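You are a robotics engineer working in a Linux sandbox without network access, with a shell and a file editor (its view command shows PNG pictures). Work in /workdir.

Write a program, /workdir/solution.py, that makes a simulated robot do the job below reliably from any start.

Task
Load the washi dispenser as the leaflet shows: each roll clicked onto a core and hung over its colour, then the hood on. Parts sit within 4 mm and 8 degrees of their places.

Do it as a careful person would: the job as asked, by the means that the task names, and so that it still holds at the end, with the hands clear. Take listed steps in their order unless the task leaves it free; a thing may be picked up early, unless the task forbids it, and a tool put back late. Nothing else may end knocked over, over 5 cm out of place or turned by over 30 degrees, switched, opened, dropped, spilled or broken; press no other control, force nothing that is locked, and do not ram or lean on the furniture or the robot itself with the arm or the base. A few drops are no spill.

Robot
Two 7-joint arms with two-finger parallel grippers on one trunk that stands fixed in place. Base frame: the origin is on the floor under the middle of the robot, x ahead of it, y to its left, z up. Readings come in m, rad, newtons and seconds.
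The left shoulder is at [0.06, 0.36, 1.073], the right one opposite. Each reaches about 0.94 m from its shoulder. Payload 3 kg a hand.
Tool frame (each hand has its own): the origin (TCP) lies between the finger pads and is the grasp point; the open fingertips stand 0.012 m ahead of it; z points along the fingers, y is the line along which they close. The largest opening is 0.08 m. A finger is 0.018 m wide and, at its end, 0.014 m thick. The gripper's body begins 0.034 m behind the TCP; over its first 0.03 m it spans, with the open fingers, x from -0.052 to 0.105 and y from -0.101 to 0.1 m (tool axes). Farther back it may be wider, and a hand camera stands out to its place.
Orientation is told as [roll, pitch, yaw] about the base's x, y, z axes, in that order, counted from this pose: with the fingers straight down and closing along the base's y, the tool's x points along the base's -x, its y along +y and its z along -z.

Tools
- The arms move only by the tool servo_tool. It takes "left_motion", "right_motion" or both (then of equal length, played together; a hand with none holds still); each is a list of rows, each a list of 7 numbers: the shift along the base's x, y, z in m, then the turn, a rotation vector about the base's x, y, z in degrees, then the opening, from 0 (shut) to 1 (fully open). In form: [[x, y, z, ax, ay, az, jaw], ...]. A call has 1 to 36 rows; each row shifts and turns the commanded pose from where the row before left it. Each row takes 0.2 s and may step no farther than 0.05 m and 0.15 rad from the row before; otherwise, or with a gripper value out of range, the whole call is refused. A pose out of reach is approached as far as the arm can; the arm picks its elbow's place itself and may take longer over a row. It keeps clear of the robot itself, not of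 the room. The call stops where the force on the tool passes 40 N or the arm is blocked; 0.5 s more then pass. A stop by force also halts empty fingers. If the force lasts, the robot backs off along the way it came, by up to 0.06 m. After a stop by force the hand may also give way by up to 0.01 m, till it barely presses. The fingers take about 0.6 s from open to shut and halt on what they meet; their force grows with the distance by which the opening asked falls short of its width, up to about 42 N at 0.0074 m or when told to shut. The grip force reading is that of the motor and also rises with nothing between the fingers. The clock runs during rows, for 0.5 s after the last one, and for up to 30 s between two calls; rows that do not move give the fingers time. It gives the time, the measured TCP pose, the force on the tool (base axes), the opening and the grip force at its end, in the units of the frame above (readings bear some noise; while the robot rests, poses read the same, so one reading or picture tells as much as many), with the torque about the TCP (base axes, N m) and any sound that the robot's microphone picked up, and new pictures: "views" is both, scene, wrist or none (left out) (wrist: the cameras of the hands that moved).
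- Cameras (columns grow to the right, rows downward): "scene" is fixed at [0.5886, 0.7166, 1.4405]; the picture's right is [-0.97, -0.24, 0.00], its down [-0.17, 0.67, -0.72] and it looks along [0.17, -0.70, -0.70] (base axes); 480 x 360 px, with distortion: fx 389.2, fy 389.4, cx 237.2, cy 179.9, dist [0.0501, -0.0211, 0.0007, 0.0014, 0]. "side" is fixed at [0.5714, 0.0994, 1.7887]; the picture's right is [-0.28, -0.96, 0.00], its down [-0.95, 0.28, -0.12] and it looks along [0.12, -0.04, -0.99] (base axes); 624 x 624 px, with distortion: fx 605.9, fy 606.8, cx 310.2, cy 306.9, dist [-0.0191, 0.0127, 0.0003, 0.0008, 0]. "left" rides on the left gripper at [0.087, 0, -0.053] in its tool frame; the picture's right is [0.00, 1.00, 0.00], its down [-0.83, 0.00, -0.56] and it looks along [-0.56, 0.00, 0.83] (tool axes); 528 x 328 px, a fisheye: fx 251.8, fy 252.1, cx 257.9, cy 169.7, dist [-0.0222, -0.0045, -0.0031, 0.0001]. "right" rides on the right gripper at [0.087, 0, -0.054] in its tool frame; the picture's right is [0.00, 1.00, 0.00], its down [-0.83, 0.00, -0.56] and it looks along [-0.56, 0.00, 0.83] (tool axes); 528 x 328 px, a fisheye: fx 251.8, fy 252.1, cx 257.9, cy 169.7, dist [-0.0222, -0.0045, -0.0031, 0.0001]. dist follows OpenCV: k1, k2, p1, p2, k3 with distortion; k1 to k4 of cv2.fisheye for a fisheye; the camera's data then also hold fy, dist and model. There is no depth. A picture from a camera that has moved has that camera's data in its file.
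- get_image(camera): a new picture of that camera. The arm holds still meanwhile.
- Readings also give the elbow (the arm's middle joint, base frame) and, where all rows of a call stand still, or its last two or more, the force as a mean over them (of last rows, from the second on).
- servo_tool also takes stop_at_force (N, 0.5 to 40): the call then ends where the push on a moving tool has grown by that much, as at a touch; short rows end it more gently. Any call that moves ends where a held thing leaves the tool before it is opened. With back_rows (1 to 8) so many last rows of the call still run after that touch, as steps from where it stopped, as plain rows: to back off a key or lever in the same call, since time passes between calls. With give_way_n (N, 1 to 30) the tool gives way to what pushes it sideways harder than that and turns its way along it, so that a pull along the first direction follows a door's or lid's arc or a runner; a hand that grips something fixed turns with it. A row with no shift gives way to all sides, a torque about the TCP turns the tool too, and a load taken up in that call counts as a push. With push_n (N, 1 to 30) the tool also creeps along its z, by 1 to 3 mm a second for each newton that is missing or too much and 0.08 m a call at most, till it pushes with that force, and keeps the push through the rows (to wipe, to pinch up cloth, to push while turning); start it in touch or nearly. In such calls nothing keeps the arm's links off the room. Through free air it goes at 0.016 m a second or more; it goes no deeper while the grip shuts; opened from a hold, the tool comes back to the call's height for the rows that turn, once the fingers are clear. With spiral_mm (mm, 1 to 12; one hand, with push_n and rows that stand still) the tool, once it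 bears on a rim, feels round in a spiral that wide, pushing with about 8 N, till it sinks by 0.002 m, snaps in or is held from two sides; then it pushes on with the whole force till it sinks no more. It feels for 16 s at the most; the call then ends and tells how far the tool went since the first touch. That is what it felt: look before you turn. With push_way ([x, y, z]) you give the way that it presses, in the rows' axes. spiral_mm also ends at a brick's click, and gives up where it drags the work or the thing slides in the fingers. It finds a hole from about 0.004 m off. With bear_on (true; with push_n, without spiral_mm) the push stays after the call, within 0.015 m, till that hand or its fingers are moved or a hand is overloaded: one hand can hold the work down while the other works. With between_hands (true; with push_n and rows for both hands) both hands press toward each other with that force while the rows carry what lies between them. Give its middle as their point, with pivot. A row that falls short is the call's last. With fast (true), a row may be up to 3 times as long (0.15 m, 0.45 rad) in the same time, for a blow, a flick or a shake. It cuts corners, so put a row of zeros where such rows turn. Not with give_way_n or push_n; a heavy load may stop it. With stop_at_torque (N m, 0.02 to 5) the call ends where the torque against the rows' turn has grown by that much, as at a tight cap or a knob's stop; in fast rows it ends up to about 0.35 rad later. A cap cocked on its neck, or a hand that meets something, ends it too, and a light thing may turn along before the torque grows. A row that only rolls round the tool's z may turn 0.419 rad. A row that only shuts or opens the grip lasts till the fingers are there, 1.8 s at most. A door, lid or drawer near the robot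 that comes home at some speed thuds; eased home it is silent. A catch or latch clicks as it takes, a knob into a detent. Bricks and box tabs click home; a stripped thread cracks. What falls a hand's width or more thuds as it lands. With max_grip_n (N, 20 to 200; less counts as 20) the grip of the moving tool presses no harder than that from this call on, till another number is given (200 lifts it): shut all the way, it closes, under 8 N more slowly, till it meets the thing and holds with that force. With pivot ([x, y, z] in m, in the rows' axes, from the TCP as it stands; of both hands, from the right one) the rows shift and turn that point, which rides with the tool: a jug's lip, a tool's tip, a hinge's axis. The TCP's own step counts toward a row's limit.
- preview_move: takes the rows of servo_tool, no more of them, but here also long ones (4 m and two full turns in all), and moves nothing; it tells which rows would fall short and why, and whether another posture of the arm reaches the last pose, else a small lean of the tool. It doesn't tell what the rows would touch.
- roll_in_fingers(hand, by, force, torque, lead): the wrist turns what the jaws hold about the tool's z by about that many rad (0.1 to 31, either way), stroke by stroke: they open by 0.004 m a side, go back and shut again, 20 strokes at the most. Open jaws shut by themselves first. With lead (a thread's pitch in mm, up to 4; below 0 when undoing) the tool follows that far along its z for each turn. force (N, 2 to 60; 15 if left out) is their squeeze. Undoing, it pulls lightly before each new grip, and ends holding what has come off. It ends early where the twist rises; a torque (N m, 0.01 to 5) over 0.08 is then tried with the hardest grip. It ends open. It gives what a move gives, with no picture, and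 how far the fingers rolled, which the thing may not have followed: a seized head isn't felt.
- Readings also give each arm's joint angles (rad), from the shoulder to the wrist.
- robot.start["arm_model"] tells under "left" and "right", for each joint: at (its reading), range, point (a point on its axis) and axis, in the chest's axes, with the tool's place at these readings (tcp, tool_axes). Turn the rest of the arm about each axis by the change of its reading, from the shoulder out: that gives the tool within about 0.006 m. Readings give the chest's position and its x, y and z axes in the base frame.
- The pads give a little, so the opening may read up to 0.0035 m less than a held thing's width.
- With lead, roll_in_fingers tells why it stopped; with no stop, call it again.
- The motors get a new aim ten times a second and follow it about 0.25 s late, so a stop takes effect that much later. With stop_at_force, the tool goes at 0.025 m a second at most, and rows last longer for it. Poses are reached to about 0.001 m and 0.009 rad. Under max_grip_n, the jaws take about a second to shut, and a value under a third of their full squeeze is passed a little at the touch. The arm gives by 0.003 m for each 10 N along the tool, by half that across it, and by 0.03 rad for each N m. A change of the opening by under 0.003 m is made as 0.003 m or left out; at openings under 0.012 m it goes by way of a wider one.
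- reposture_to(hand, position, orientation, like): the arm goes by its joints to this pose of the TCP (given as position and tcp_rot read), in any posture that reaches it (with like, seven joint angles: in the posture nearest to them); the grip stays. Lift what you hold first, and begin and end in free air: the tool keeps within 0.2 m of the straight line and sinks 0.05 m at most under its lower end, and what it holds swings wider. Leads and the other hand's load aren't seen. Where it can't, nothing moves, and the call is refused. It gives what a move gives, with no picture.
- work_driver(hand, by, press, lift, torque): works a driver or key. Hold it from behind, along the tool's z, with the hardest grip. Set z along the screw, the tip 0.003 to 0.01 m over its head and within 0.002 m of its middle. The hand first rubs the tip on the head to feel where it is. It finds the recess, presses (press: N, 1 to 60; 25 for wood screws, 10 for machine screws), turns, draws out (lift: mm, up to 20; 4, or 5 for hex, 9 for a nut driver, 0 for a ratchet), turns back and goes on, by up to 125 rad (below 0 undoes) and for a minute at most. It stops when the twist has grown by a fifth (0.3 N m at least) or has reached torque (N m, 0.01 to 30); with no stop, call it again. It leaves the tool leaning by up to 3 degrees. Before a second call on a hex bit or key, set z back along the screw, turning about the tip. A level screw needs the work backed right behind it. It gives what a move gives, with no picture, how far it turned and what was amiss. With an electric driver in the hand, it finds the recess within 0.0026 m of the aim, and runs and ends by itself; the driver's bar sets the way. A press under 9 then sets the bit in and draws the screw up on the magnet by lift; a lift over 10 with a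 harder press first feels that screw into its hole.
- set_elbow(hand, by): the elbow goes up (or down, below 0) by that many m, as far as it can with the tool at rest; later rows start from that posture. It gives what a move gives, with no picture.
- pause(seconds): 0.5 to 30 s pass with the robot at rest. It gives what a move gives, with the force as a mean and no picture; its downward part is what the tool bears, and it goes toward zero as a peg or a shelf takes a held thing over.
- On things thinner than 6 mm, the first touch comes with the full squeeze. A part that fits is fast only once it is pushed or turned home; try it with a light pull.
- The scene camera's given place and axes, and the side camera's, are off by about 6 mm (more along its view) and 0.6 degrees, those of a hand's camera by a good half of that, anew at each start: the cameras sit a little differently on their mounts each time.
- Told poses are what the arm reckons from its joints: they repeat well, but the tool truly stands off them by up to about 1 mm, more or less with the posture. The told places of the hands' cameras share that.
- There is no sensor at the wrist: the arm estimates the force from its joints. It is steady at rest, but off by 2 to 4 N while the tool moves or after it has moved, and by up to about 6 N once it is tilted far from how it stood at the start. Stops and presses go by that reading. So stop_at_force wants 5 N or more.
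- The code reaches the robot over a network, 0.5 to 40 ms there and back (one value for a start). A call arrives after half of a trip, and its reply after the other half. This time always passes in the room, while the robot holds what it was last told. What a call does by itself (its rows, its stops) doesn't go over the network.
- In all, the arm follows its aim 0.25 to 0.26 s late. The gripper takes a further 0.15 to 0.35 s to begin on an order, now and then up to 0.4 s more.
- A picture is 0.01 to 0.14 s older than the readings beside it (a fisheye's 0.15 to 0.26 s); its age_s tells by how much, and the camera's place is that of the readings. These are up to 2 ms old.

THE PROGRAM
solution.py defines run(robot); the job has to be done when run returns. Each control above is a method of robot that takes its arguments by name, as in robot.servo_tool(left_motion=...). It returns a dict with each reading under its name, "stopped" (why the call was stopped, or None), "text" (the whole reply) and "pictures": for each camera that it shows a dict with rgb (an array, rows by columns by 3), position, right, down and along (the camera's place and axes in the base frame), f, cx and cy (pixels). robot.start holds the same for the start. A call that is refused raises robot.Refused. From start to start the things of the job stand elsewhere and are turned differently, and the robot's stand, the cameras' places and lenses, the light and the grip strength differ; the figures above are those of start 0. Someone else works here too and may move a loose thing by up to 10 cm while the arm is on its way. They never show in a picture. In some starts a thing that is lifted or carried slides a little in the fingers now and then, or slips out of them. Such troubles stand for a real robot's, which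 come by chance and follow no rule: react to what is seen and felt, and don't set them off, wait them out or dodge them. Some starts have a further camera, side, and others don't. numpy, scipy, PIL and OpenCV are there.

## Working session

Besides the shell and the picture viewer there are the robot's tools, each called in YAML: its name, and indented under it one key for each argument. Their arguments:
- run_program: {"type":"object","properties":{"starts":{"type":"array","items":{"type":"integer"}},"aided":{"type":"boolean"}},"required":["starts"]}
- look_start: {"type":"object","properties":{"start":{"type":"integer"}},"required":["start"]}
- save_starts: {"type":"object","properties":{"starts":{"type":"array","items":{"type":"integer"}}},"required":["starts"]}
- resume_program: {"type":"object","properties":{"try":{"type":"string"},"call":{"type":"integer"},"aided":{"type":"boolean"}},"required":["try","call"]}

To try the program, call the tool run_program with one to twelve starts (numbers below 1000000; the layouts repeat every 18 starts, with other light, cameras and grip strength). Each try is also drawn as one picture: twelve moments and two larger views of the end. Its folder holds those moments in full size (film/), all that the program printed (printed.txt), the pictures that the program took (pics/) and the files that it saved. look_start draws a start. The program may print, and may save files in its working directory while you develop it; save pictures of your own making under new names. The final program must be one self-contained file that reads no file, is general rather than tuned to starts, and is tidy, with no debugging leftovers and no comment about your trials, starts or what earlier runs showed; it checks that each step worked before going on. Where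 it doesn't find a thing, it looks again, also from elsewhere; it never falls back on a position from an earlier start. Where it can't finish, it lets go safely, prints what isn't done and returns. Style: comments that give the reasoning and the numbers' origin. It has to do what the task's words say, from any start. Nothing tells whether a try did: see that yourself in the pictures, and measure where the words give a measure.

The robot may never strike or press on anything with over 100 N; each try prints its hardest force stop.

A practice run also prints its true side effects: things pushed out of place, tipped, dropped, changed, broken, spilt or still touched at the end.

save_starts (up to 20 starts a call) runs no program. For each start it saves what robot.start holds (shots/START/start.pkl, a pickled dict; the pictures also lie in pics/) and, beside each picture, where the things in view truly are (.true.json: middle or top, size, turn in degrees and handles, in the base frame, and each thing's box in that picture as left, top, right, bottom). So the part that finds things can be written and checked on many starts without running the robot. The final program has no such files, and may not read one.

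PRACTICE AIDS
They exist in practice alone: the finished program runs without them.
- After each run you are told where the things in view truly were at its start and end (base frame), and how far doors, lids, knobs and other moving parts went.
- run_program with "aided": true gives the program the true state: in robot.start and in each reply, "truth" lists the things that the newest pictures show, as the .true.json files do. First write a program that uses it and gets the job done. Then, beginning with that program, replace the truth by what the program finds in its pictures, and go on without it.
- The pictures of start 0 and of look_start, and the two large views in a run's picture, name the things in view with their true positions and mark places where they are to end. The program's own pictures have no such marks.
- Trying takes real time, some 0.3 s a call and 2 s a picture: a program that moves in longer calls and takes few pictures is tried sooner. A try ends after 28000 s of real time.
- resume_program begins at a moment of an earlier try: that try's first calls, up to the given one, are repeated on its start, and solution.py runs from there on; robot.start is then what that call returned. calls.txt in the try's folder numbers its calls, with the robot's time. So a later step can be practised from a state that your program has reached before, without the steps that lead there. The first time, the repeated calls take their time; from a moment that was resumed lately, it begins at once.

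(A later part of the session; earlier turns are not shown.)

```bash
cd /workdir && cat src/a_head.py src/b_arm.py
```

```text
"""Loads the washi dispenser: six rolls, each clicked onto a core and hung over its colour, then the hood.

A roll lies flat and has to end upright, but hand and camera only clear the board within about 45 degrees of
straight down. So the quarter turn is made in two halves: the roll is pressed onto a core, taken again with the hand
leaning one way, stood on its rim with the hand leaning the other way, and taken from above to be hung. Every step
starts from what the hand cameras show of the roll, so one that was moved or has slipped is taken up where it is.

Poses are 4 x 4 matrices in the base frame; lengths are in metres, angles in degrees unless they are joint angles.
"""
from dataclasses import dataclass, replace

import cv2
import numpy as np
from scipy.spatial.transform import Rotation

# ---------------------------------------------------------------------------------------------------------------------
# Sizes of the parts, measured in close pictures of them. Where the parts are is found anew in every run.
# ---------------------------------------------------------------------------------------------------------------------
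MM = 0.001
COLOURS = ("red", "orange", "yellow", "green", "blue", "purple")    # the leaflet's order, and that of the bays

BOARD_HALF = (155 * MM, 360 * MM)       # half its depth and half its length
BOARD_THICK = 9 * MM

# Roll and core share one frame: the origin in the roll's middle, z along the axle, away from the core's flange.
ROLL_R, ROLL_HALF = 22.15 * MM, 7.6 * MM
CARD_R = 16.7 * MM                      # of the white card ring inside the tape
FLANGE_R, FLANGE_Z = 17.55 * MM, -9.15 * MM
HUB_R, HUB_TOP = 14.7 * MM, 8 * MM
PIN_R, PIN_Z = 2.9 * MM, 14.2 * MM      # the axle pins end this far from the middle
POST_R, POST_TOP = 12 * MM, 32 * MM     # above the board
SEAT_Z = 41 * MM                        # middle of a core on its post, above the board

# Dispenser frame: the origin under its middle, y along it toward the red end, the colour patches on the -x side.
PLATE = (37 * MM, 106.5 * MM, 7 * MM)   # half width, half length, height of the top
PLINTH = (28.65 * MM, 98.5 * MM, 12 * MM)
UPRIGHT = (12 * MM, 5.5 * MM, 47 * MM)
BAY_PITCH = 31.2 * MM
BAY_Y = (2.5 - np.arange(6)) * BAY_PITCH
AXLE_Z = 37.4 * MM
PATCH_X, PATCH_HALF = -17.7 * MM, 9 * MM

# Hood frame: the origin in the knob's head, y along the hood.
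HOOD_HALF, HOOD_WALL = np.array([32.8, 102.1]) * MM, 2 * MM
HOOD_FOOT, HOOD_ROOF = -72.5 * MM, -12.8 * MM
KNOB_R, KNOB_Z, STEM_R = 9.65 * MM, (-5 * MM, 6.5 * MM), 5.8 * MM


class Unfinished(Exception):
    """The job cannot be carried on."""


# ---------------------------------------------------------------------------------------------------------------------
# Poses and shapes
# ---------------------------------------------------------------------------------------------------------------------
X, Y, Z = np.eye(3)
DOWN = np.diag([-1.0, 1.0, -1.0, 1.0])      # the tool at zero roll, pitch and yaw


def shift(position):
    pose = np.eye(4)
    pose[:3, 3] = position
    return pose


def spin(axis, degrees):
    pose = np.eye(4)
    pose[:3, :3] = cv2.Rodrigues(np.asarray(axis, float) * np.radians(degrees))[0]
    return pose


def raised(pose, height):
    """One pose or many, moved straight up."""
    pose = np.array(pose)
    pose[..., 2, 3] += height
    return pose


def apply(pose, points):
    """Points (n x 3) of the frame `pose` in the outer frame; with many poses, for each of them."""
    return points @ np.swapaxes(pose[..., :3, :3], -1, -2) + pose[..., None, :3, 3]


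def upright(position, azimuth=0.0, tilt=0.0):
    """A frame whose z leans by `tilt` toward `azimuth`; its y stays level."""
    return shift(position) @ spin(Z, azimuth) @ spin(Y, tilt)


def around(position, axis):
    """The frame of a round thing from its middle and its axis."""
    return upright(position, np.degrees(np.arctan2(axis[1], axis[0])), angle(axis, Z))


def aligned(frame, position, axis):
    """The frame moved to the position and tipped, by the least turn, so that its z is the axis."""
    frame = spin(unit(np.cross(frame[:3, 2], axis)), angle(frame[:3, 2], axis)) @ frame
    frame[:3, 3] = position
    return frame


def unit(vectors):
    return vectors / (np.linalg.norm(vectors, axis=-1, keepdims=True) + 1e-12)


def angle(a, b):
    return np.degrees(np.arctan2(np.linalg.norm(np.cross(a, b), axis=-1), np.sum(a * b, axis=-1)))


def distance(a, b):
    return np.linalg.norm(a[..., :3, 3] - b[..., :3, 3], axis=-1)


def rotation_between(a, b):
    """The rotation vector (rad, outer axes) that turns pose a into pose b."""
    turn = b[..., :3, :3] @ np.swapaxes(a[..., :3, :3], -1, -2)
    return Rotation.from_matrix(turn.reshape(-1, 3, 3)).as_rotvec().reshape(turn.shape[:-1])


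def turn_between(a, b):
    return np.degrees(np.linalg.norm(rotation_between(a, b), axis=-1))


def blend(a, b, shares):
    """The poses at these shares of the straight way from a to b."""
    shares = np.asarray(shares, float)[:, None]
    poses = np.tile(a, (len(shares), 1, 1))
    poses[:, :3, 3] += shares * (b[:3, 3] - a[:3, 3])
    poses[:, :3, :3] = Rotation.from_rotvec(shares * rotation_between(a, b)).as_matrix() @ a[:3, :3]
    return poses


def grid(*axes):
    """All combinations of the values, one a row."""
    return np.stack(np.meshgrid(*axes, indexing="ij"), axis=-1).reshape(-1, len(axes))


def span(half, step):
    """Values about `step` apart from -half to half, 0 among them."""
    return np.linspace(-half, half, 2 * round(half / step) + 1)


def box(half, *heights):
    """The corners of a rectangle about the z axis, at each of the heights."""
    return grid((-half[0], half[0]), (-half[1], half[1]), heights)


def drum(radius, *heights, count=48):
    """Points on a circle about the z axis, at each of the heights."""
    turn, z = grid(np.arange(count) * 2 * np.pi / count, heights).T
    return np.stack([radius * np.cos(turn), radius * np.sin(turn), z], axis=1)


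def block(frame, half_x, half_y, top, radius=0.0):
    """An upright obstacle with rounded corners under the frame, `top` higher than its origin."""
    yaw = np.arctan2(-frame[0, 1], frame[1, 1])
    return frame[0, 3], frame[1, 3], yaw, half_x, half_y, radius, frame[2, 3] + top


def clearance(points, blocks):
    """The least gap between sets of points (... x n x 3) and the blocks."""
    least = np.full(points.shape[:-2], np.inf)
    for x, y, yaw, half_x, half_y, radius, top in blocks:
        dx, dy, c, s = points[..., 0] - x, points[..., 1] - y, np.cos(yaw), np.sin(yaw)
        u, v = np.abs(dx * c + dy * s) - half_x + radius, np.abs(dy * c - dx * s) - half_y + radius
        beside = np.hypot(np.maximum(u, 0), np.maximum(v, 0)) + np.minimum(np.maximum(u, v), 0) - radius
        least = np.minimum(least, np.maximum(beside, points[..., 2] - top).min(axis=-1))
    return least


# ---------------------------------------------------------------------------------------------------------------------
# The arms
# ---------------------------------------------------------------------------------------------------------------------
FULL_OPENING = 80 * MM
ROW_STEP, ROW_TURN, ROWS_A_CALL = 45 * MM, 0.14, 36     # a little inside servo_tool's limits for a row


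class Chain:
    """The kinematics of one arm, from robot.start["arm_model"]. All methods take many postures or poses at once."""

    def __init__(self, start, side):
        model = start["arm_model"][side]
        chest = shift(start["chest position"])
        chest[:3, :3] = np.transpose(start["chest axes"])
        self.rest = np.array(model["at"])
        self.low, self.high = np.transpose(model["range"])
        self.points = apply(chest, np.array(model["point"]))
        axes = np.array(model["axis"]) @ chest[:3, :3].T
        self.axes = axes / np.linalg.norm(axes, axis=1, keepdims=True)
        self.skews = np.cross(np.eye(3)[None], self.axes[:, None])
        tool = shift(model["tcp"])
        tool[:3, :3] = Rotation.from_matrix(np.transpose(model["tool_axes"])).as_matrix()
        self.tool = chest @ tool

    def forward(self, q):
        """The tool's pose, and the point and axis of every joint."""
        frame = np.tile(np.eye(4), (len(q), 1, 1))
        joint = frame.copy()
        points, axes = np.empty((2, len(q), 7, 3))
        for i, (point, skew) in enumerate(zip(self.points, self.skews)):
            points[:, i] = frame[:, :3, :3] @ point + frame[:, :3, 3]
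            axes[:, i] = frame[:, :3, :3] @ self.axes[i]
            change = (q[:, i] - self.rest[i])[:, None, None]
            joint[:, :3, :3] = np.eye(3) + np.sin(change) * skew + (1 - np.cos(change)) * (skew @ skew)
            joint[:, :3, 3] = point - joint[:, :3, :3] @ point
            frame = frame @ joint
        return frame @ self.tool, points, axes

    def step(self, q, goals, wish=0.0):
        """One least-squares step toward the goals; `wish` is followed as far as it leaves the tool at rest."""
        tool, points, axes = self.forward(q)
        error = np.hstack([goals[:, :3, 3] - tool[:, :3, 3], rotation_between(tool, goals)])
        columns = np.concatenate([np.cross(axes, tool[:, None, :3, 3] - points), axes], axis=2)
        jacobian = np.swapaxes(columns, 1, 2)
        wish = np.broadcast_to(wish, q.shape)
        rest = error[..., None] - jacobian @ wish[..., None]
        change = wish + (columns @ np.linalg.solve(jacobian @ columns + 2e-4 * np.eye(6), rest))[..., 0]
        return q + change * np.minimum(1, 0.4 / (np.abs(change).max(axis=1, keepdims=True) + 1e-9))

    def margin(self, q, goals):
        """How far (rad) the nearest joint is from its limit; -1 where the posture misses its goal."""
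        tool = self.forward(q)[0]
        reached = (distance(tool, goals) < 1.5 * MM) & (np.linalg.norm(rotation_between(tool, goals), axis=1) < 0.01)
        room = np.minimum(q - self.low, self.high - q)
        room[:, 3] = np.minimum(room[:, 3], q[:, 3] - 0.55)     # the elbow is straight at 0.47 rad
        return np.where(reached, room.min(axis=1), -1.0)

    def solve(self, goals):
        """A comfortable posture for each goal, and its margin: the elbow up and all joints away from their limits."""
        q = np.tile(self.rest, (len(goals), 1))
        middle, half = (self.low + self.high) / 2, (self.high - self.low) / 2
        for count in range(24):
            # The last joint turns about the tool's z, so it is set outright; this picks its turn within the range.
            tool, _, axes = self.forward(q)
            x_now, x_goal = tool[:, :3, 0], goals[:, :3, 0]
            twist = np.arctan2(np.sum(np.cross(x_now, x_goal) * axes[:, 6], axis=1), np.sum(x_now * x_goal, axis=1))
            q[:, 6] = (q[:, 6] + twist - middle[6] + np.pi) % (2 * np.pi) + middle[6] - np.pi
            wish = -0.6 * ((q - middle) / half) ** 7
            wish[:, 2] -= 0.3 * q[:, 2]
            q = np.clip(self.step(q, goals, wish if count < 20 else 0.0), self.low, self.high)
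        return q, self.margin(q, goals)

    def follow(self, q, path):
        """The postures along a path of poses, and the least margin. The servo, too, takes the least joint motion."""
        postures = []
        for goal in path:
            q = self.step(self.step(q[None], goal[None]), goal[None])[0]
            postures.append(q)
        postures = np.array(postures)
        return postures, self.margin(postures, path).min()

    def moved(self, q, goal):
        """The posture that q becomes when the tool goes straight to the goal."""
        return self.follow(q, way(self.forward(q[None])[0][0], [goal]))[0][-1]

    def spheres(self, q):
        """Middles (postures x 11 x 3) and radii of balls that cover the arm from the upper arm to the hand."""
        tool, points, _ = self.forward(q)
        shoulder, elbow, wrist = points[:, 1], points[:, 3], points[:, 5]
        along = [(shoulder + elbow) / 2] + [elbow + share * (wrist - elbow) for share in (0, 0.25, 0.5, 0.75, 1)]
        hand = apply(tool, np.array([[0, 0, -200], [0, 0, -110], [0, 65, -65], [0, -65, -65], [70, 0, -65]]) * MM)
        middles = np.concatenate([np.stack(along, axis=1), hand], axis=1)
        return middles, np.array([90, 100, 85, 80, 85, 90, 65, 55, 55, 55, 50]) * MM


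def way(start, stops, step=ROW_STEP):
    """Poses one row apart that go through the stops in straight lines, easing in and out of each."""
    poses = []
    for stop in stops:
        size = max(distance(start, stop) / step, np.linalg.norm(rotation_between(start, stop)) / ROW_TURN)
        if size > 1e-4:
            time = np.linspace(0, 1, int(np.ceil(1.5 * size)) + 1)[1:]      # the easing peaks at 1.5 times the mean
            poses.extend(blend(start, stop, time * time * (3 - 2 * time)))
        start = stop
    return np.array(poses or [start])


class Arm:
    """One arm. Rows count from the commanded pose, which no reading tells, so `aim` keeps track of it."""

    def __init__(self, robot, side):
        self.robot, self.side = robot, side
        self.chain = Chain(robot.start, side)
        self.read(robot.start)
        self.aim = self.pose
        self.opening = min(self.width, FULL_OPENING)
        self.mount = None       # the hand camera's pose in the tool frame ...
        self.gains = np.ones(3, np.float32)     # ... and its white balance

    def read(self, reply):
        self.pose = shift(reply[self.side + "_position"])
        self.pose[:3, :3] = Rotation.from_euler("xyz", reply[self.side + "_tcp_rot"]).as_matrix() @ DOWN[:3, :3]
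        self.q = np.array(reply[self.side + "_joint angles"])
        self.width = reply[self.side + "_grip_width"]
        self.stopped = reply["stopped"]
        self.text = reply["text"]

    def play(self, poses, **options):
        """Runs the poses as rows. Returns False if a call was stopped."""
        for first in range(0, len(poses), ROWS_A_CALL):
            part = poses[first:first + ROWS_A_CALL]
            before = np.concatenate([self.aim[None], part[:-1]])
            rows = np.column_stack([part[:, :3, 3] - before[:, :3, 3], np.degrees(rotation_between(before, part)),
                                    np.full(len(part), self.opening / FULL_OPENING)])
            self.read(self.robot.servo_tool(**{self.side + "_motion": rows.tolist()}, **options))
            self.aim = self.pose if self.stopped else part[-1]      # a stop draws the command back to the tool
            if self.stopped:
                return False
        return True

    def move(self, *stops, step=ROW_STEP):
        """Goes through free air and comes to rest. Returns whether it arrived."""
        for _ in range(2):
            poses = way(self.aim, stops, step)
            if not self.play(np.concatenate([poses, poses[-1:], poses[-1:]])):      # two still rows to settle
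                return False
            turned = np.linalg.norm(rotation_between(self.pose, self.aim))
            if distance(self.pose, self.aim) < 2.5 * MM and turned < 0.02:
                # The tool rests within 1 mm of the command, by chance on either side: a share of the gap is real.
                self.aim = blend(self.aim, self.pose, [0.3])[0]
                return True
            self.aim, stops = self.pose, stops[-1:]
        return False

    def feel(self, goal, force):
        """Goes slowly toward the goal until the push has grown by `force`. Returns whether it met something."""
        return not self.play(way(self.aim, [goal]), stop_at_force=force)

    def seek_hole(self):
        """From resting on a rim, feels round for the hole and pushes home."""
        self.play(np.array([self.aim] * 2), push_n=25, push_way=[0, 0, -1], spiral_mm=4)
        self.aim = self.pose

    def jaws(self, opening):
        self.opening = opening
        self.play(self.aim[None])

    def reposture(self, goal, like):
        """Goes by the joints, into the posture nearest to `like`. Returns whether it arrived."""
        orientation = Rotation.from_matrix(goal[:3, :3] @ DOWN[:3, :3]).as_euler("xyz")
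        try:
            self.read(self.robot.reposture_to(hand=self.side, position=goal[:3, 3].tolist(),
                                              orientation=orientation.tolist(), like=like.tolist()))
        except self.robot.Refused:
            return False
        self.aim = self.pose
        return not self.stopped
```

```bash
cd /workdir && cat src/g_job.py
```

```text
# ---------------------------------------------------------------------------------------------------------------------
# The job
# ---------------------------------------------------------------------------------------------------------------------
# Angles between the fingers and a thing's axis, and what each costs. A lean buys reach but leaves less pad on the rim.
FROM_ABOVE = Hold({0: 0, -12: 0.6, 12: 0.6, -24: 1.6, 24: 1.6, -33: 3, -45: 6, 45: 6})
ACROSS = Hold({side * lean: cost for side in (-1, 1) for lean, cost in ((90, 0), (80, 1), (100, 1), (70, 3), (110, 3))})
HALF_WAY = Hold({-45: 0, -38: 1, 45: 1.5, 54: 1.5, -54: 1.5, -135: 1, -126: 1.5, 135: 1, 126: 1.5, -90: 3, 90: 3})
EITHER_END = Hold({end + lean: cost for end in (0, 180) for lean, cost in FROM_ABOVE.leans.items()})
BY_KNOB = Hold(FROM_ABOVE.leans, width=20 * MM, opening=46 * MM, back=(0, 8 * MM))
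# For a roll that has fallen into a tight place: with the very fingertips, or, if it stands, by its faces over the pins.
BY_TIPS = replace(EITHER_END, opening=53 * MM, back=(10 * MM, 15 * MM))
BY_FACES = Hold({-90: 3, 90: 3}, width=16 * MM, opening=30 * MM, back=(19 * MM, 25 * MM), hinge=(1, 0, 0))
CARRY_STEP = 30 * MM        # 0.15 m/s with something in the hand
HIGH = 0.19                 # over the board: a move by the joints may sink 0.05 m, and the hood on is 0.09 m tall
# Where to aim, try by try, in the dispenser's axes: twice where the picture says, then 2 mm (the play) around that.
SECOND_TRIES = np.array([(0, 0, 0), (0, 0, 0), (2, 0, 0), (-2, 0, 0), (0, 2, 0), (0, -2, 0)]) * MM


class Dropped(Exception):
    """The hand has lost what it held."""


class Job:
    def __init__(self, robot):
        self.arms = [Arm(robot, "left"), Arm(robot, "right")]
        self.scene = Scene()
        self.eyes = Eyes(robot, self.arms, self.scene)
        self.planner = Planner(self.arms, self.scene)

    def do(self):
        """Takes one step after another, each chosen by how things stand. Without trouble there are about 25."""
        self.survey()
        for _ in range(100):
            waiting = [roll for roll in self.scene.rolls if not roll.placed]
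            if self.scene.missing():
                self.find(self.scene.missing()[0])
            elif waiting:
                # They go in the leaflet's order; only a roll that no grip can get at waits for the others to make room.
                if not (any(self.advance(roll) for roll in waiting) or self.clear_hood_away()):
                    raise Unfinished(f"no grip gets at the {waiting[0].name}")
            elif not self.scene.hood.placed:
                self.cover()
            else:
                return
        raise Unfinished("too many steps went wrong")

    # -- getting about --------------------------------------------------------------------------------------------

    def high(self, pose):
        return raised(pose, max(0, self.scene.board[2, 3] + HIGH - pose[2, 3]))

    def travel(self, arm, goal, q_goal, onward=()):
        """Brings the empty hand to the goal, in a posture from which it can go on through the stops `onward`."""
        self.park(self.planner.other(arm))
        stops = self.planner.free_way(arm, goal, q_goal, onward)
        if stops is not None:
            return arm.move(*stops)
        arm.move(self.high(arm.aim))
        return self.swing(arm, self.high(goal), arm.chain.moved(q_goal, self.high(goal))) and arm.move(goal)

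    def swing(self, arm, goal, q_goal, splits=2):
        """Goes by the joints, which takes the tool on a curve. Where that swings out too far, it goes in halves."""
        postures = np.linspace(arm.q, q_goal, 15)
        tools = arm.chain.forward(postures)[0]
        clear = not splits or self.planner.hand_clearance(tools, arm.opening).min() > 15 * MM
        if clear and arm.reposture(goal, q_goal):
            return True
        middle = shift((arm.aim[:3, 3] + goal[:3, 3]) / 2 - tools[7, :3, 3]) @ tools[7]
        return (splits > 0 and self.swing(arm, middle, arm.chain.moved(postures[7], middle), splits - 1)
                and self.swing(arm, goal, q_goal, splits - 1))

    def park(self, arm):
        if distance(arm.aim, PARKED[arm.side]) > 0.02:
            arm.move(self.high(arm.aim))
            goal = PARKED[arm.side], self.planner.parked[arm]
            if not self.swing(arm, *goal):
                arm.move(*self.planner.free_way(arm, *goal) or [arm.aim])

    def look(self, point, yaw, lean, reach, arms=None):
        """A view of the point from the given side, as a list that is empty if no arm has a pose for it."""
        choices = []
        for arm in arms or self.arms:
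            cost, tool, q = self.planner.viewpoint(arm, point, yaw, lean, reach)
            resting = distance(arm.aim, PARKED[arm.side]) < 0.02
            choices.append((cost + resting, arm, tool, q))      # rather the arm that is at work already
        cost, arm, tool, q = min(choices, key=lambda choice: choice[0])
        return [self.eyes.view(arm)] if np.isfinite(cost) and self.travel(arm, tool, q) else []

    def look_around(self, point, arms=None):
        """Views from two sides, 70 degrees apart, which tell depth as one cannot."""
        return self.look(point, -35, 0, 0.2, arms) + self.look(point, 35, 0, 0.2, arms)

    # -- finding things -------------------------------------------------------------------------------------------

    def survey(self):
        scene = self.scene
        for x, y, z, lean in ((0.5, 0.2, 1.12, 15), (0.45, 0.22, 1.18, 5), (0.58, 0.22, 1.1, 25)):
            for arm, side in zip(self.arms, (1, -1)):
                arm.opening = FULL_OPENING
                arm.move(shift((x, side * y, z)) @ spin(Y, lean) @ DOWN)
            views = self.calibrate([self.eyes.view(arm) for arm in self.arms])
            if views:
                break
            self.withdraw()
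        else:
            raise Unfinished("the board with the dispenser was not found")
        self.find_cores(views)
        for thing in scene.missing():
            found = self.eyes.search(thing, views, thorough=False)
            if found:
                thing.pose = found.pose
                if found.agreement < thing.sure - 0.1:
                    thing.lose()

    def calibrate(self, overview):
        """Shows each camera its half of the table, and the dispenser from all sides. Returns the views, or None."""
        scene = self.scene
        found = self.eyes.find_board(overview) and self.eyes.search(scene.dispenser, overview, thorough=False)
        if not found or found.agreement < 0.3:
            return None
        scene.dispenser.pose = found.pose
        views, edges = [], []
        for arm, side, places in zip(self.arms, (1, -1), ((0.26, 0.04), (-0.38, -0.17))):
            for y in places:
                views += self.look(apply(scene.board, np.array([[0.045, y, 0]]))[0], 0, 15, 0.3, [arm])
            own = []
            for yaw, lean in ((30, 35), (-10, -22), (-70, -10), (-90, 30), (-40, 10), (10, 5), (50, 0)):
                if len(own) < 4:
                    for view in self.look(found.pose[:3, 3], side * yaw, lean, 0.22, [arm]):
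                        views.append(view)
                        own += filter(None, [self.eyes.gauge(view)])
            if len(own) < 3:
                return None
            edges += own
        return views if self.eyes.calibrate(edges, overview) else None

    def find_cores(self, views):
        """Takes more views along the board until they show a core for every roll."""
        cores = self.eyes.find_cores(views)
        for y, yaw in grid((0.24, 0.08, -0.08, -0.24), (0, -50)):
            if len(cores) < len(COLOURS):
                views = views + self.look(apply(self.scene.board, np.array([[0, y, SEAT_Z]]))[0], yaw, 15, 0.24)
                cores = self.eyes.find_cores(views)
        self.scene.cores, self.scene.posts = cores, list(cores)

    def check_posts(self):
        """Looks at every post again, as a core that is still needed may have been overlooked."""
        for post in self.scene.posts:
            views = self.look_around(post[:3, 3])
            if views and self.eyes.core(views, post) is not None:
                self.scene.cores.append(post)
        if not self.scene.cores:
            raise Unfinished("no core is left on the posts")

    def find(self, thing):
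        """Looks for a missing thing, first around where it was and then all over the table, until it is sure."""
        board = self.scene.board
        places = [(point, 0, 0.3) for point in apply(board, grid((0.1, -0.1), (0, -0.22, -0.44, 0.22, 0.44), (0,)))]
        places += [(point, yaw, 0.25) for point, _, _ in places for yaw in (-60, 60)]
        if thing.last is not None:
            places[:0] = [(np.append(thing.last[:2], board[2, 3]), yaw, 0.26) for yaw in (0, -50, 50)]
        for point, yaw, reach in places:
            views = self.look(point, yaw, 15, reach)
            found = views and self.eyes.search(thing, views, thorough=True)
            if found and found.agreement > thing.sure - 0.25:
                # Only close pictures taken after that one count, since the thing may still have been on the move.
                views = self.look_around(found.pose[:3, 3])
                found = views and self.eyes.search(thing, views, thorough=True)
                # They show 150 points of a roll's outline or more; its likeness on leaflet or bay matches 20 at most.
                if found and found.agreement > thing.sure - 0.1 and found.evidence > 35:
                    self.scene.update(thing, found.pose)
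                    return
        raise Unfinished(f"the {thing.name} was not found")

    # -- what every move of a thing shares ------------------------------------------------------------------------

    def pick(self, thing, plan, views):
        """Takes the thing after a last look. Returns False, with the hand empty and clear, if that failed."""
        arm, planned = plan.arm, thing.pose
        hover = raised(plan.take, HOVER)
        arm.opening = plan.hold.opening
        if self.travel(arm, hover, arm.chain.moved(plan.q, hover), [plan.take, *plan.stops()]):
            view = self.eyes.view(arm)
            if self.eyes.confirm(thing, [view, *views]):
                self.eyes.review(view, but=thing)
            # The plan holds as long as the change is within the room that it left around the hand.
            if self.scene.missing() or distance(planned, thing.pose) > 4 * MM:
                return False
            frame = thing.nearest_like(thing.pose, planned)
            if turn_between(frame, planned) > 6:
                return False
            take = self.planner.backed_off(frame @ shift(-plan.grip[:3, 3]) @ plan.grip, thing, frame, plan.hold)
            if arm.move(raised(take, 25 * MM)) and not arm.feel(take, 12):
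                arm.jaws(0)
                if abs(arm.width - plan.hold.width) < 6 * MM:
                    plan.take, plan.grip = take, np.linalg.inv(frame) @ arm.pose
                    return True
                self.let_go(plan)
            arm.move(hover)
        self.planner.failed[arm].append(plan.take)
        return False

    @staticmethod
    def let_go(plan):
        """Opens in two stages, so that the thing comes to rest between the pads before they leave it."""
        plan.arm.jaws(np.clip(plan.arm.width + 2 * MM, plan.hold.width, plan.hold.opening))
        plan.arm.jaws(plan.hold.opening)

    @staticmethod
    def check_grip(plan):
        if "left the tool" in (plan.arm.stopped or "") or abs(plan.arm.width - plan.hold.width) > 8 * MM:
            raise Dropped

    def carry(self, plan, *stops):
        arrived = plan.arm.move(*stops, step=CARRY_STEP)
        self.check_grip(plan)
        return arrived

    def lower(self, plan, put, near):
        """Lowers the held thing, by feel from `near` over its place. Returns how far over its place it came to rest."""
        if self.carry(plan, raised(put, near)):
            plan.arm.feel(raised(put, -4 * MM), 6)
            self.check_grip(plan)
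        return plan.arm.pose[2, 3] - put[2, 3]

    def bring(self, thing, plan, aim, near, slack, fasten=None, views=()):
        """Takes the thing, sets it on its target and lets go. Returns whether it got there.

        `aim` finds the target in a view from over it. The thing is there when it comes to rest no more than `slack`
        too high and `fasten`, if given, has worked. Where that fails, the thing goes back to where it came from.
        """
        if not self.pick(thing, plan, views):
            return False
        arm, held = plan.arm, np.linalg.inv(plan.grip)
        axes = self.scene.dispenser.pose[:3, :3]
        done = False
        try:
            stops = [*plan.stops()[:2], raised(plan.put, thing.hover)]
            for offset in SECOND_TRIES:
                if not self.carry(plan, *stops):
                    break
                view = self.eyes.view(arm)
                if plan.hold is not BY_FACES:       # held by its faces, a roll cannot tip
                    found = thing.in_hand(view, held)
                    if found.agreement > thing.sure - 0.2:
                        held = np.linalg.inv(view.tool) @ found.pose
                target = aim(view)
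                if target is None:
                    break
                put = shift(axes @ offset) @ thing.nearest_like(target, plan.put @ held) @ np.linalg.inv(held)
                if turn_between(put, plan.put) > 20:
                    break       # it has turned in the fingers by more than the plan left room for
                done = self.lower(plan, put, near) < slack and (fasten is None or fasten(arm, put))
                if done:
                    break
                stops = [raised(arm.aim, put[2, 3] + thing.hover - arm.aim[2, 3])]
            if not done:
                self.planner.failed[arm].append(plan.put)
                put = shift(thing.pose[:3, 3] - (plan.take @ held)[:3, 3]) @ plan.take
                self.carry(plan, *(raised(pose, plan.height - pose[2, 3]) for pose in (arm.aim, plan.put, put)))
                self.lower(plan, put, 25 * MM)
            thing.pose = arm.pose @ held
        except Dropped:
            done = False
            thing.lose(arm.pose)
        self.let_go(plan)
        arm.move(raised(arm.aim, HOVER))
        return done

    def set_down(self, thing, plan, views=()):
        # A roll that was gripped standing and is laid flat has the fingertips under it: it is let go where they touch.
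        under = max(0, -clearance(apply(plan.put, finger_points(plan.hold.width)), self.scene.floor()))
        self.bring(thing, plan, lambda view: plan.target, near=12 * MM + under, slack=5 * MM + under, views=views)

    def over_dispenser(self, thing, view):
        """The place of a roll or the hood, from a new measure of the dispenser; None if that has gone."""
        return self.scene.place(thing) if self.eyes.confirm(self.scene.dispenser, [view]) else None

    # -- the rolls ------------------------------------------------------------------------------------------------

    def advance(self, roll):
        """Tries the roll's next step. Returns False, having done nothing, if there is no way to."""
        step, next_hold = (self.toward_bay, HALF_WAY) if roll.cored else (self.toward_core, FROM_ABOVE)
        return step(roll) or any(self.shift_aside(roll, hold, next_hold) for hold in (EITHER_END, BY_TIPS, BY_FACES))

    def toward_core(self, roll):
        if not self.scene.cores:
            self.check_posts()
        # The best core is the one that is easiest to take again, and of equals the one with the shortest way.
        cores = np.array(self.scene.cores)
        costs = self.planner.ease(roll, cores, HALF_WAY) + distance(cores, self.scene.dispenser.pose) / 0.1
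        costs[distance(cores, roll.pose) < ROLL_R] = 0      # a roll that has fallen onto a core stays with that one
        for index in np.argsort(costs):
            pressers = [arm for arm in self.arms if self.planner.ease(roll, cores[[index]], FROM_ABOVE, [arm])[0] < 6]
            if not pressers:
                continue
            # A roll that is awkward for the arm that reaches the core is first laid where that arm has it easy.
            if (self.planner.ease(roll, [roll.pose], FROM_ABOVE, pressers)[0] > 4
                    and self.shift_aside(roll, FROM_ABOVE, FROM_ABOVE, pressers)):
                return True
            plan = self.planner.plan(roll, FROM_ABOVE, [(0, cores[index])])
            if plan:
                self.give_core(roll, plan, index)
                return True
        return False

    def shift_aside(self, roll, hold, next_hold, next_arms=None):
        """Sets the roll down on a free spot, if there is one where the next grip is easier."""
        def ease(frames):
            return 2 * self.planner.ease(roll, frames, next_hold, next_arms)

        if hold is BY_FACES:
            rests = [upright(ROLL_R * Z, azimuth, 90) for azimuth in range(0, 360, 90)]
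        else:
            lying = spin(X, 180 * (roll.pose[2, 2] < 0 and roll.cored))
            rests = [raised(lying, -apply(lying, roll.outline())[:, 2].min())]
        spots = self.scene.free_spots(roll, roll.pose[:3, 3], 45 * MM)
        targets = [(cost, shift(spot) @ rest) for cost, spot in spots for rest in rests]
        plan = self.planner.plan(roll, hold, targets, ease)
        if plan is None or ease([plan.target])[0] + 2 > ease([roll.pose])[0]:
            return False
        self.set_down(roll, plan)
        return True

    def give_core(self, roll, plan, index):
        """Presses the roll onto the core. It is fast when the click was heard, or when the core came up with it."""
        bare = False

        def aim(view):
            """If the post is bare, the core may be stuck in the roll; lowering the roll tells."""
            nonlocal bare
            core = self.eyes.core([view], plan.target)
            bare = core is None
            return plan.target if bare else core

        def click(arm, put):
            heard = arm.text
            if not arm.stopped:
                return False        # the roll met nothing
            if arm.pose[2, 3] - put[2, 3] > 5 * MM:     # the catch is 2 mm short of home, so this is the hub's edge
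                arm.seek_hole()
                heard = arm.text
                put = raised(arm.pose, put[2, 3] - arm.pose[2, 3])
                if arm.pose[2, 3] - put[2, 3] > 5 * MM:
                    return False
            # Harder and harder, up to just under the 40 N at which the arm stops; it gives 3 mm for each 10 N.
            for force in (23, 28, 33, 37):
                if "snap" not in heard:
                    arm.feel(raised(put, -17 * MM), force)
                    self.check_grip(plan)
                    heard = arm.text
                    arm.play(way(arm.aim, [put]))
            return "snap" in heard or bare

        if self.bring(roll, plan, aim, near=22 * MM, slack=HUB_TOP + ROLL_HALF + 3 * MM, fasten=click):
            roll.cored, roll.last = True, None
        if roll.cored or bare:
            del self.scene.cores[index]

    def toward_bay(self, roll):
        """Hangs the roll; or first stands it on its rim near its bay, if all that costs less than the grip as it is."""
        bay = self.scene.place(roll)
        if self.scene.hangs(roll):      # it has slipped from the fingers right into its bay
            self.check_hung([roll], self.look_around(bay[:3, 3]))
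            return True
        hangers = [arm for arm in self.arms if np.isfinite(self.planner.ease(roll, [bay], ACROSS, [arm])[0])]
        if not hangers:
            return False

        def ease(frames):
            return self.planner.ease(roll, frames, ACROSS, hangers)

        direct, detour = self.planner.plan(roll, ACROSS, [(0, bay)]), None
        worth = ease([roll.pose])[0] if direct else np.inf
        if worth > 4:
            spots = self.scene.free_spots(roll, bay[:3, 3], 40 * MM)
            stands = [(cost + abs(yaw) / 45, shift(spot + ROLL_R * Z) @ spin(Z, yaw) @ shift(-bay[:3, 3]) @ bay)
                      for cost, spot in spots for yaw in range(-135, 181, 45)]
            detours = [self.planner.plan(roll, hold, stands, ease) for hold in (HALF_WAY, BY_FACES)]
            detour = min(filter(None, detours), key=lambda plan: plan.cost, default=None)
        if detour and detour.cost < worth:
            self.set_down(roll, detour)
        elif direct and self.bring(roll, direct, lambda view: self.over_dispenser(roll, view), 36 * MM, 3 * MM):
            self.check_hung([roll], [self.eyes.view(direct.arm)])
        return bool(direct or detour)

    def check_hung(self, rolls, views):
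        if self.eyes.confirm(self.scene.dispenser, views):
            for roll in rolls:
                roll.placed = self.eyes.confirm(roll, views) and self.scene.hangs(roll)

    # -- the hood -------------------------------------------------------------------------------------------------

    def clear_hood_away(self):
        """Sets the hood down well away from all else, as it may block a fallen roll. Returns False if it can't."""
        scene, hood = self.scene, self.scene.hood
        standing = shift(-scene.board[:3, 3] - HOOD_FOOT * Z) @ scene.board
        spots = scene.free_spots(hood, hood.pose[:3, 3], np.linalg.norm(HOOD_HALF) + 10 * MM)
        plan = self.planner.plan(hood, BY_KNOB, [(cost, shift(spot) @ standing) for cost, spot in spots])
        if plan is None or distance(plan.target, hood.pose) < 0.05:
            return False
        self.set_down(hood, plan, self.look_around(hood.pose[:3, 3] - 0.04 * Z))
        return True

    def cover(self):
        scene, hood = self.scene, self.scene.hood
        # The rolls are checked once more, unless the hood is over them already, but badly, and veils them.
        if clearance(apply(hood.pose, hood.outline()) * (1, 1, 0), scene.dispenser.blocks()) > 0:
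            self.check_hung(scene.rolls, self.look_around(scene.dispenser.pose[:3, 3] + AXLE_Z * Z))
            if scene.missing() or not all(roll.placed for roll in scene.rolls):
                return
        views = self.look_around(hood.pose[:3, 3] - 0.04 * Z)
        if not self.eyes.confirm(hood, views):
            return
        plan = self.planner.plan(hood, BY_KNOB, [(0, scene.place(hood))])
        if plan is None:
            raise Unfinished("no grip gets at the hood")
        # The plinth is 5 mm high, so a hood that stops half of that too high stands on it and not around it.
        if self.bring(hood, plan, lambda view: self.over_dispenser(hood, view), hood.hover, 2.5 * MM, views=views):
            seat = scene.place(hood)[:3, 3]
            knob = hood.knob(self.look_around(seat - 0.02 * Z), seat)
            # With one wall on the plinth the knob would be 2.5 mm too high, and the lean would put it 7 mm aside.
            # Too low it cannot be, though glare on its top may make it look so.
            miss = knob.pose[:3, 3] - seat
            hood.placed = knob.agreement > 0.3 and np.hypot(*miss[:2]) < 4 * MM and miss[2] < 2 * MM

    # -- the end --------------------------------------------------------------------------------------------------

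    def withdraw(self):
        """Sets down what a hand may still hold, and brings both hands clear."""
        for arm in self.arms if self.scene.board is not None else ():
            if arm.opening == 0:
                arm.feel(raised(arm.aim, self.scene.board[2, 3] + 15 * MM - arm.aim[2, 3]), 6)
                arm.jaws(FROM_ABOVE.opening)
            self.park(arm)


def run(robot):
    job = Job(robot)
    try:
        job.do()
    except (Unfinished, robot.Refused) as reason:
        undone = [thing.name for thing in (*job.scene.rolls, job.scene.hood) if not thing.placed]
        print(f"Not finished: {reason}. Not in place: {', '.join(undone)}.")
    finally:
        job.withdraw()
```

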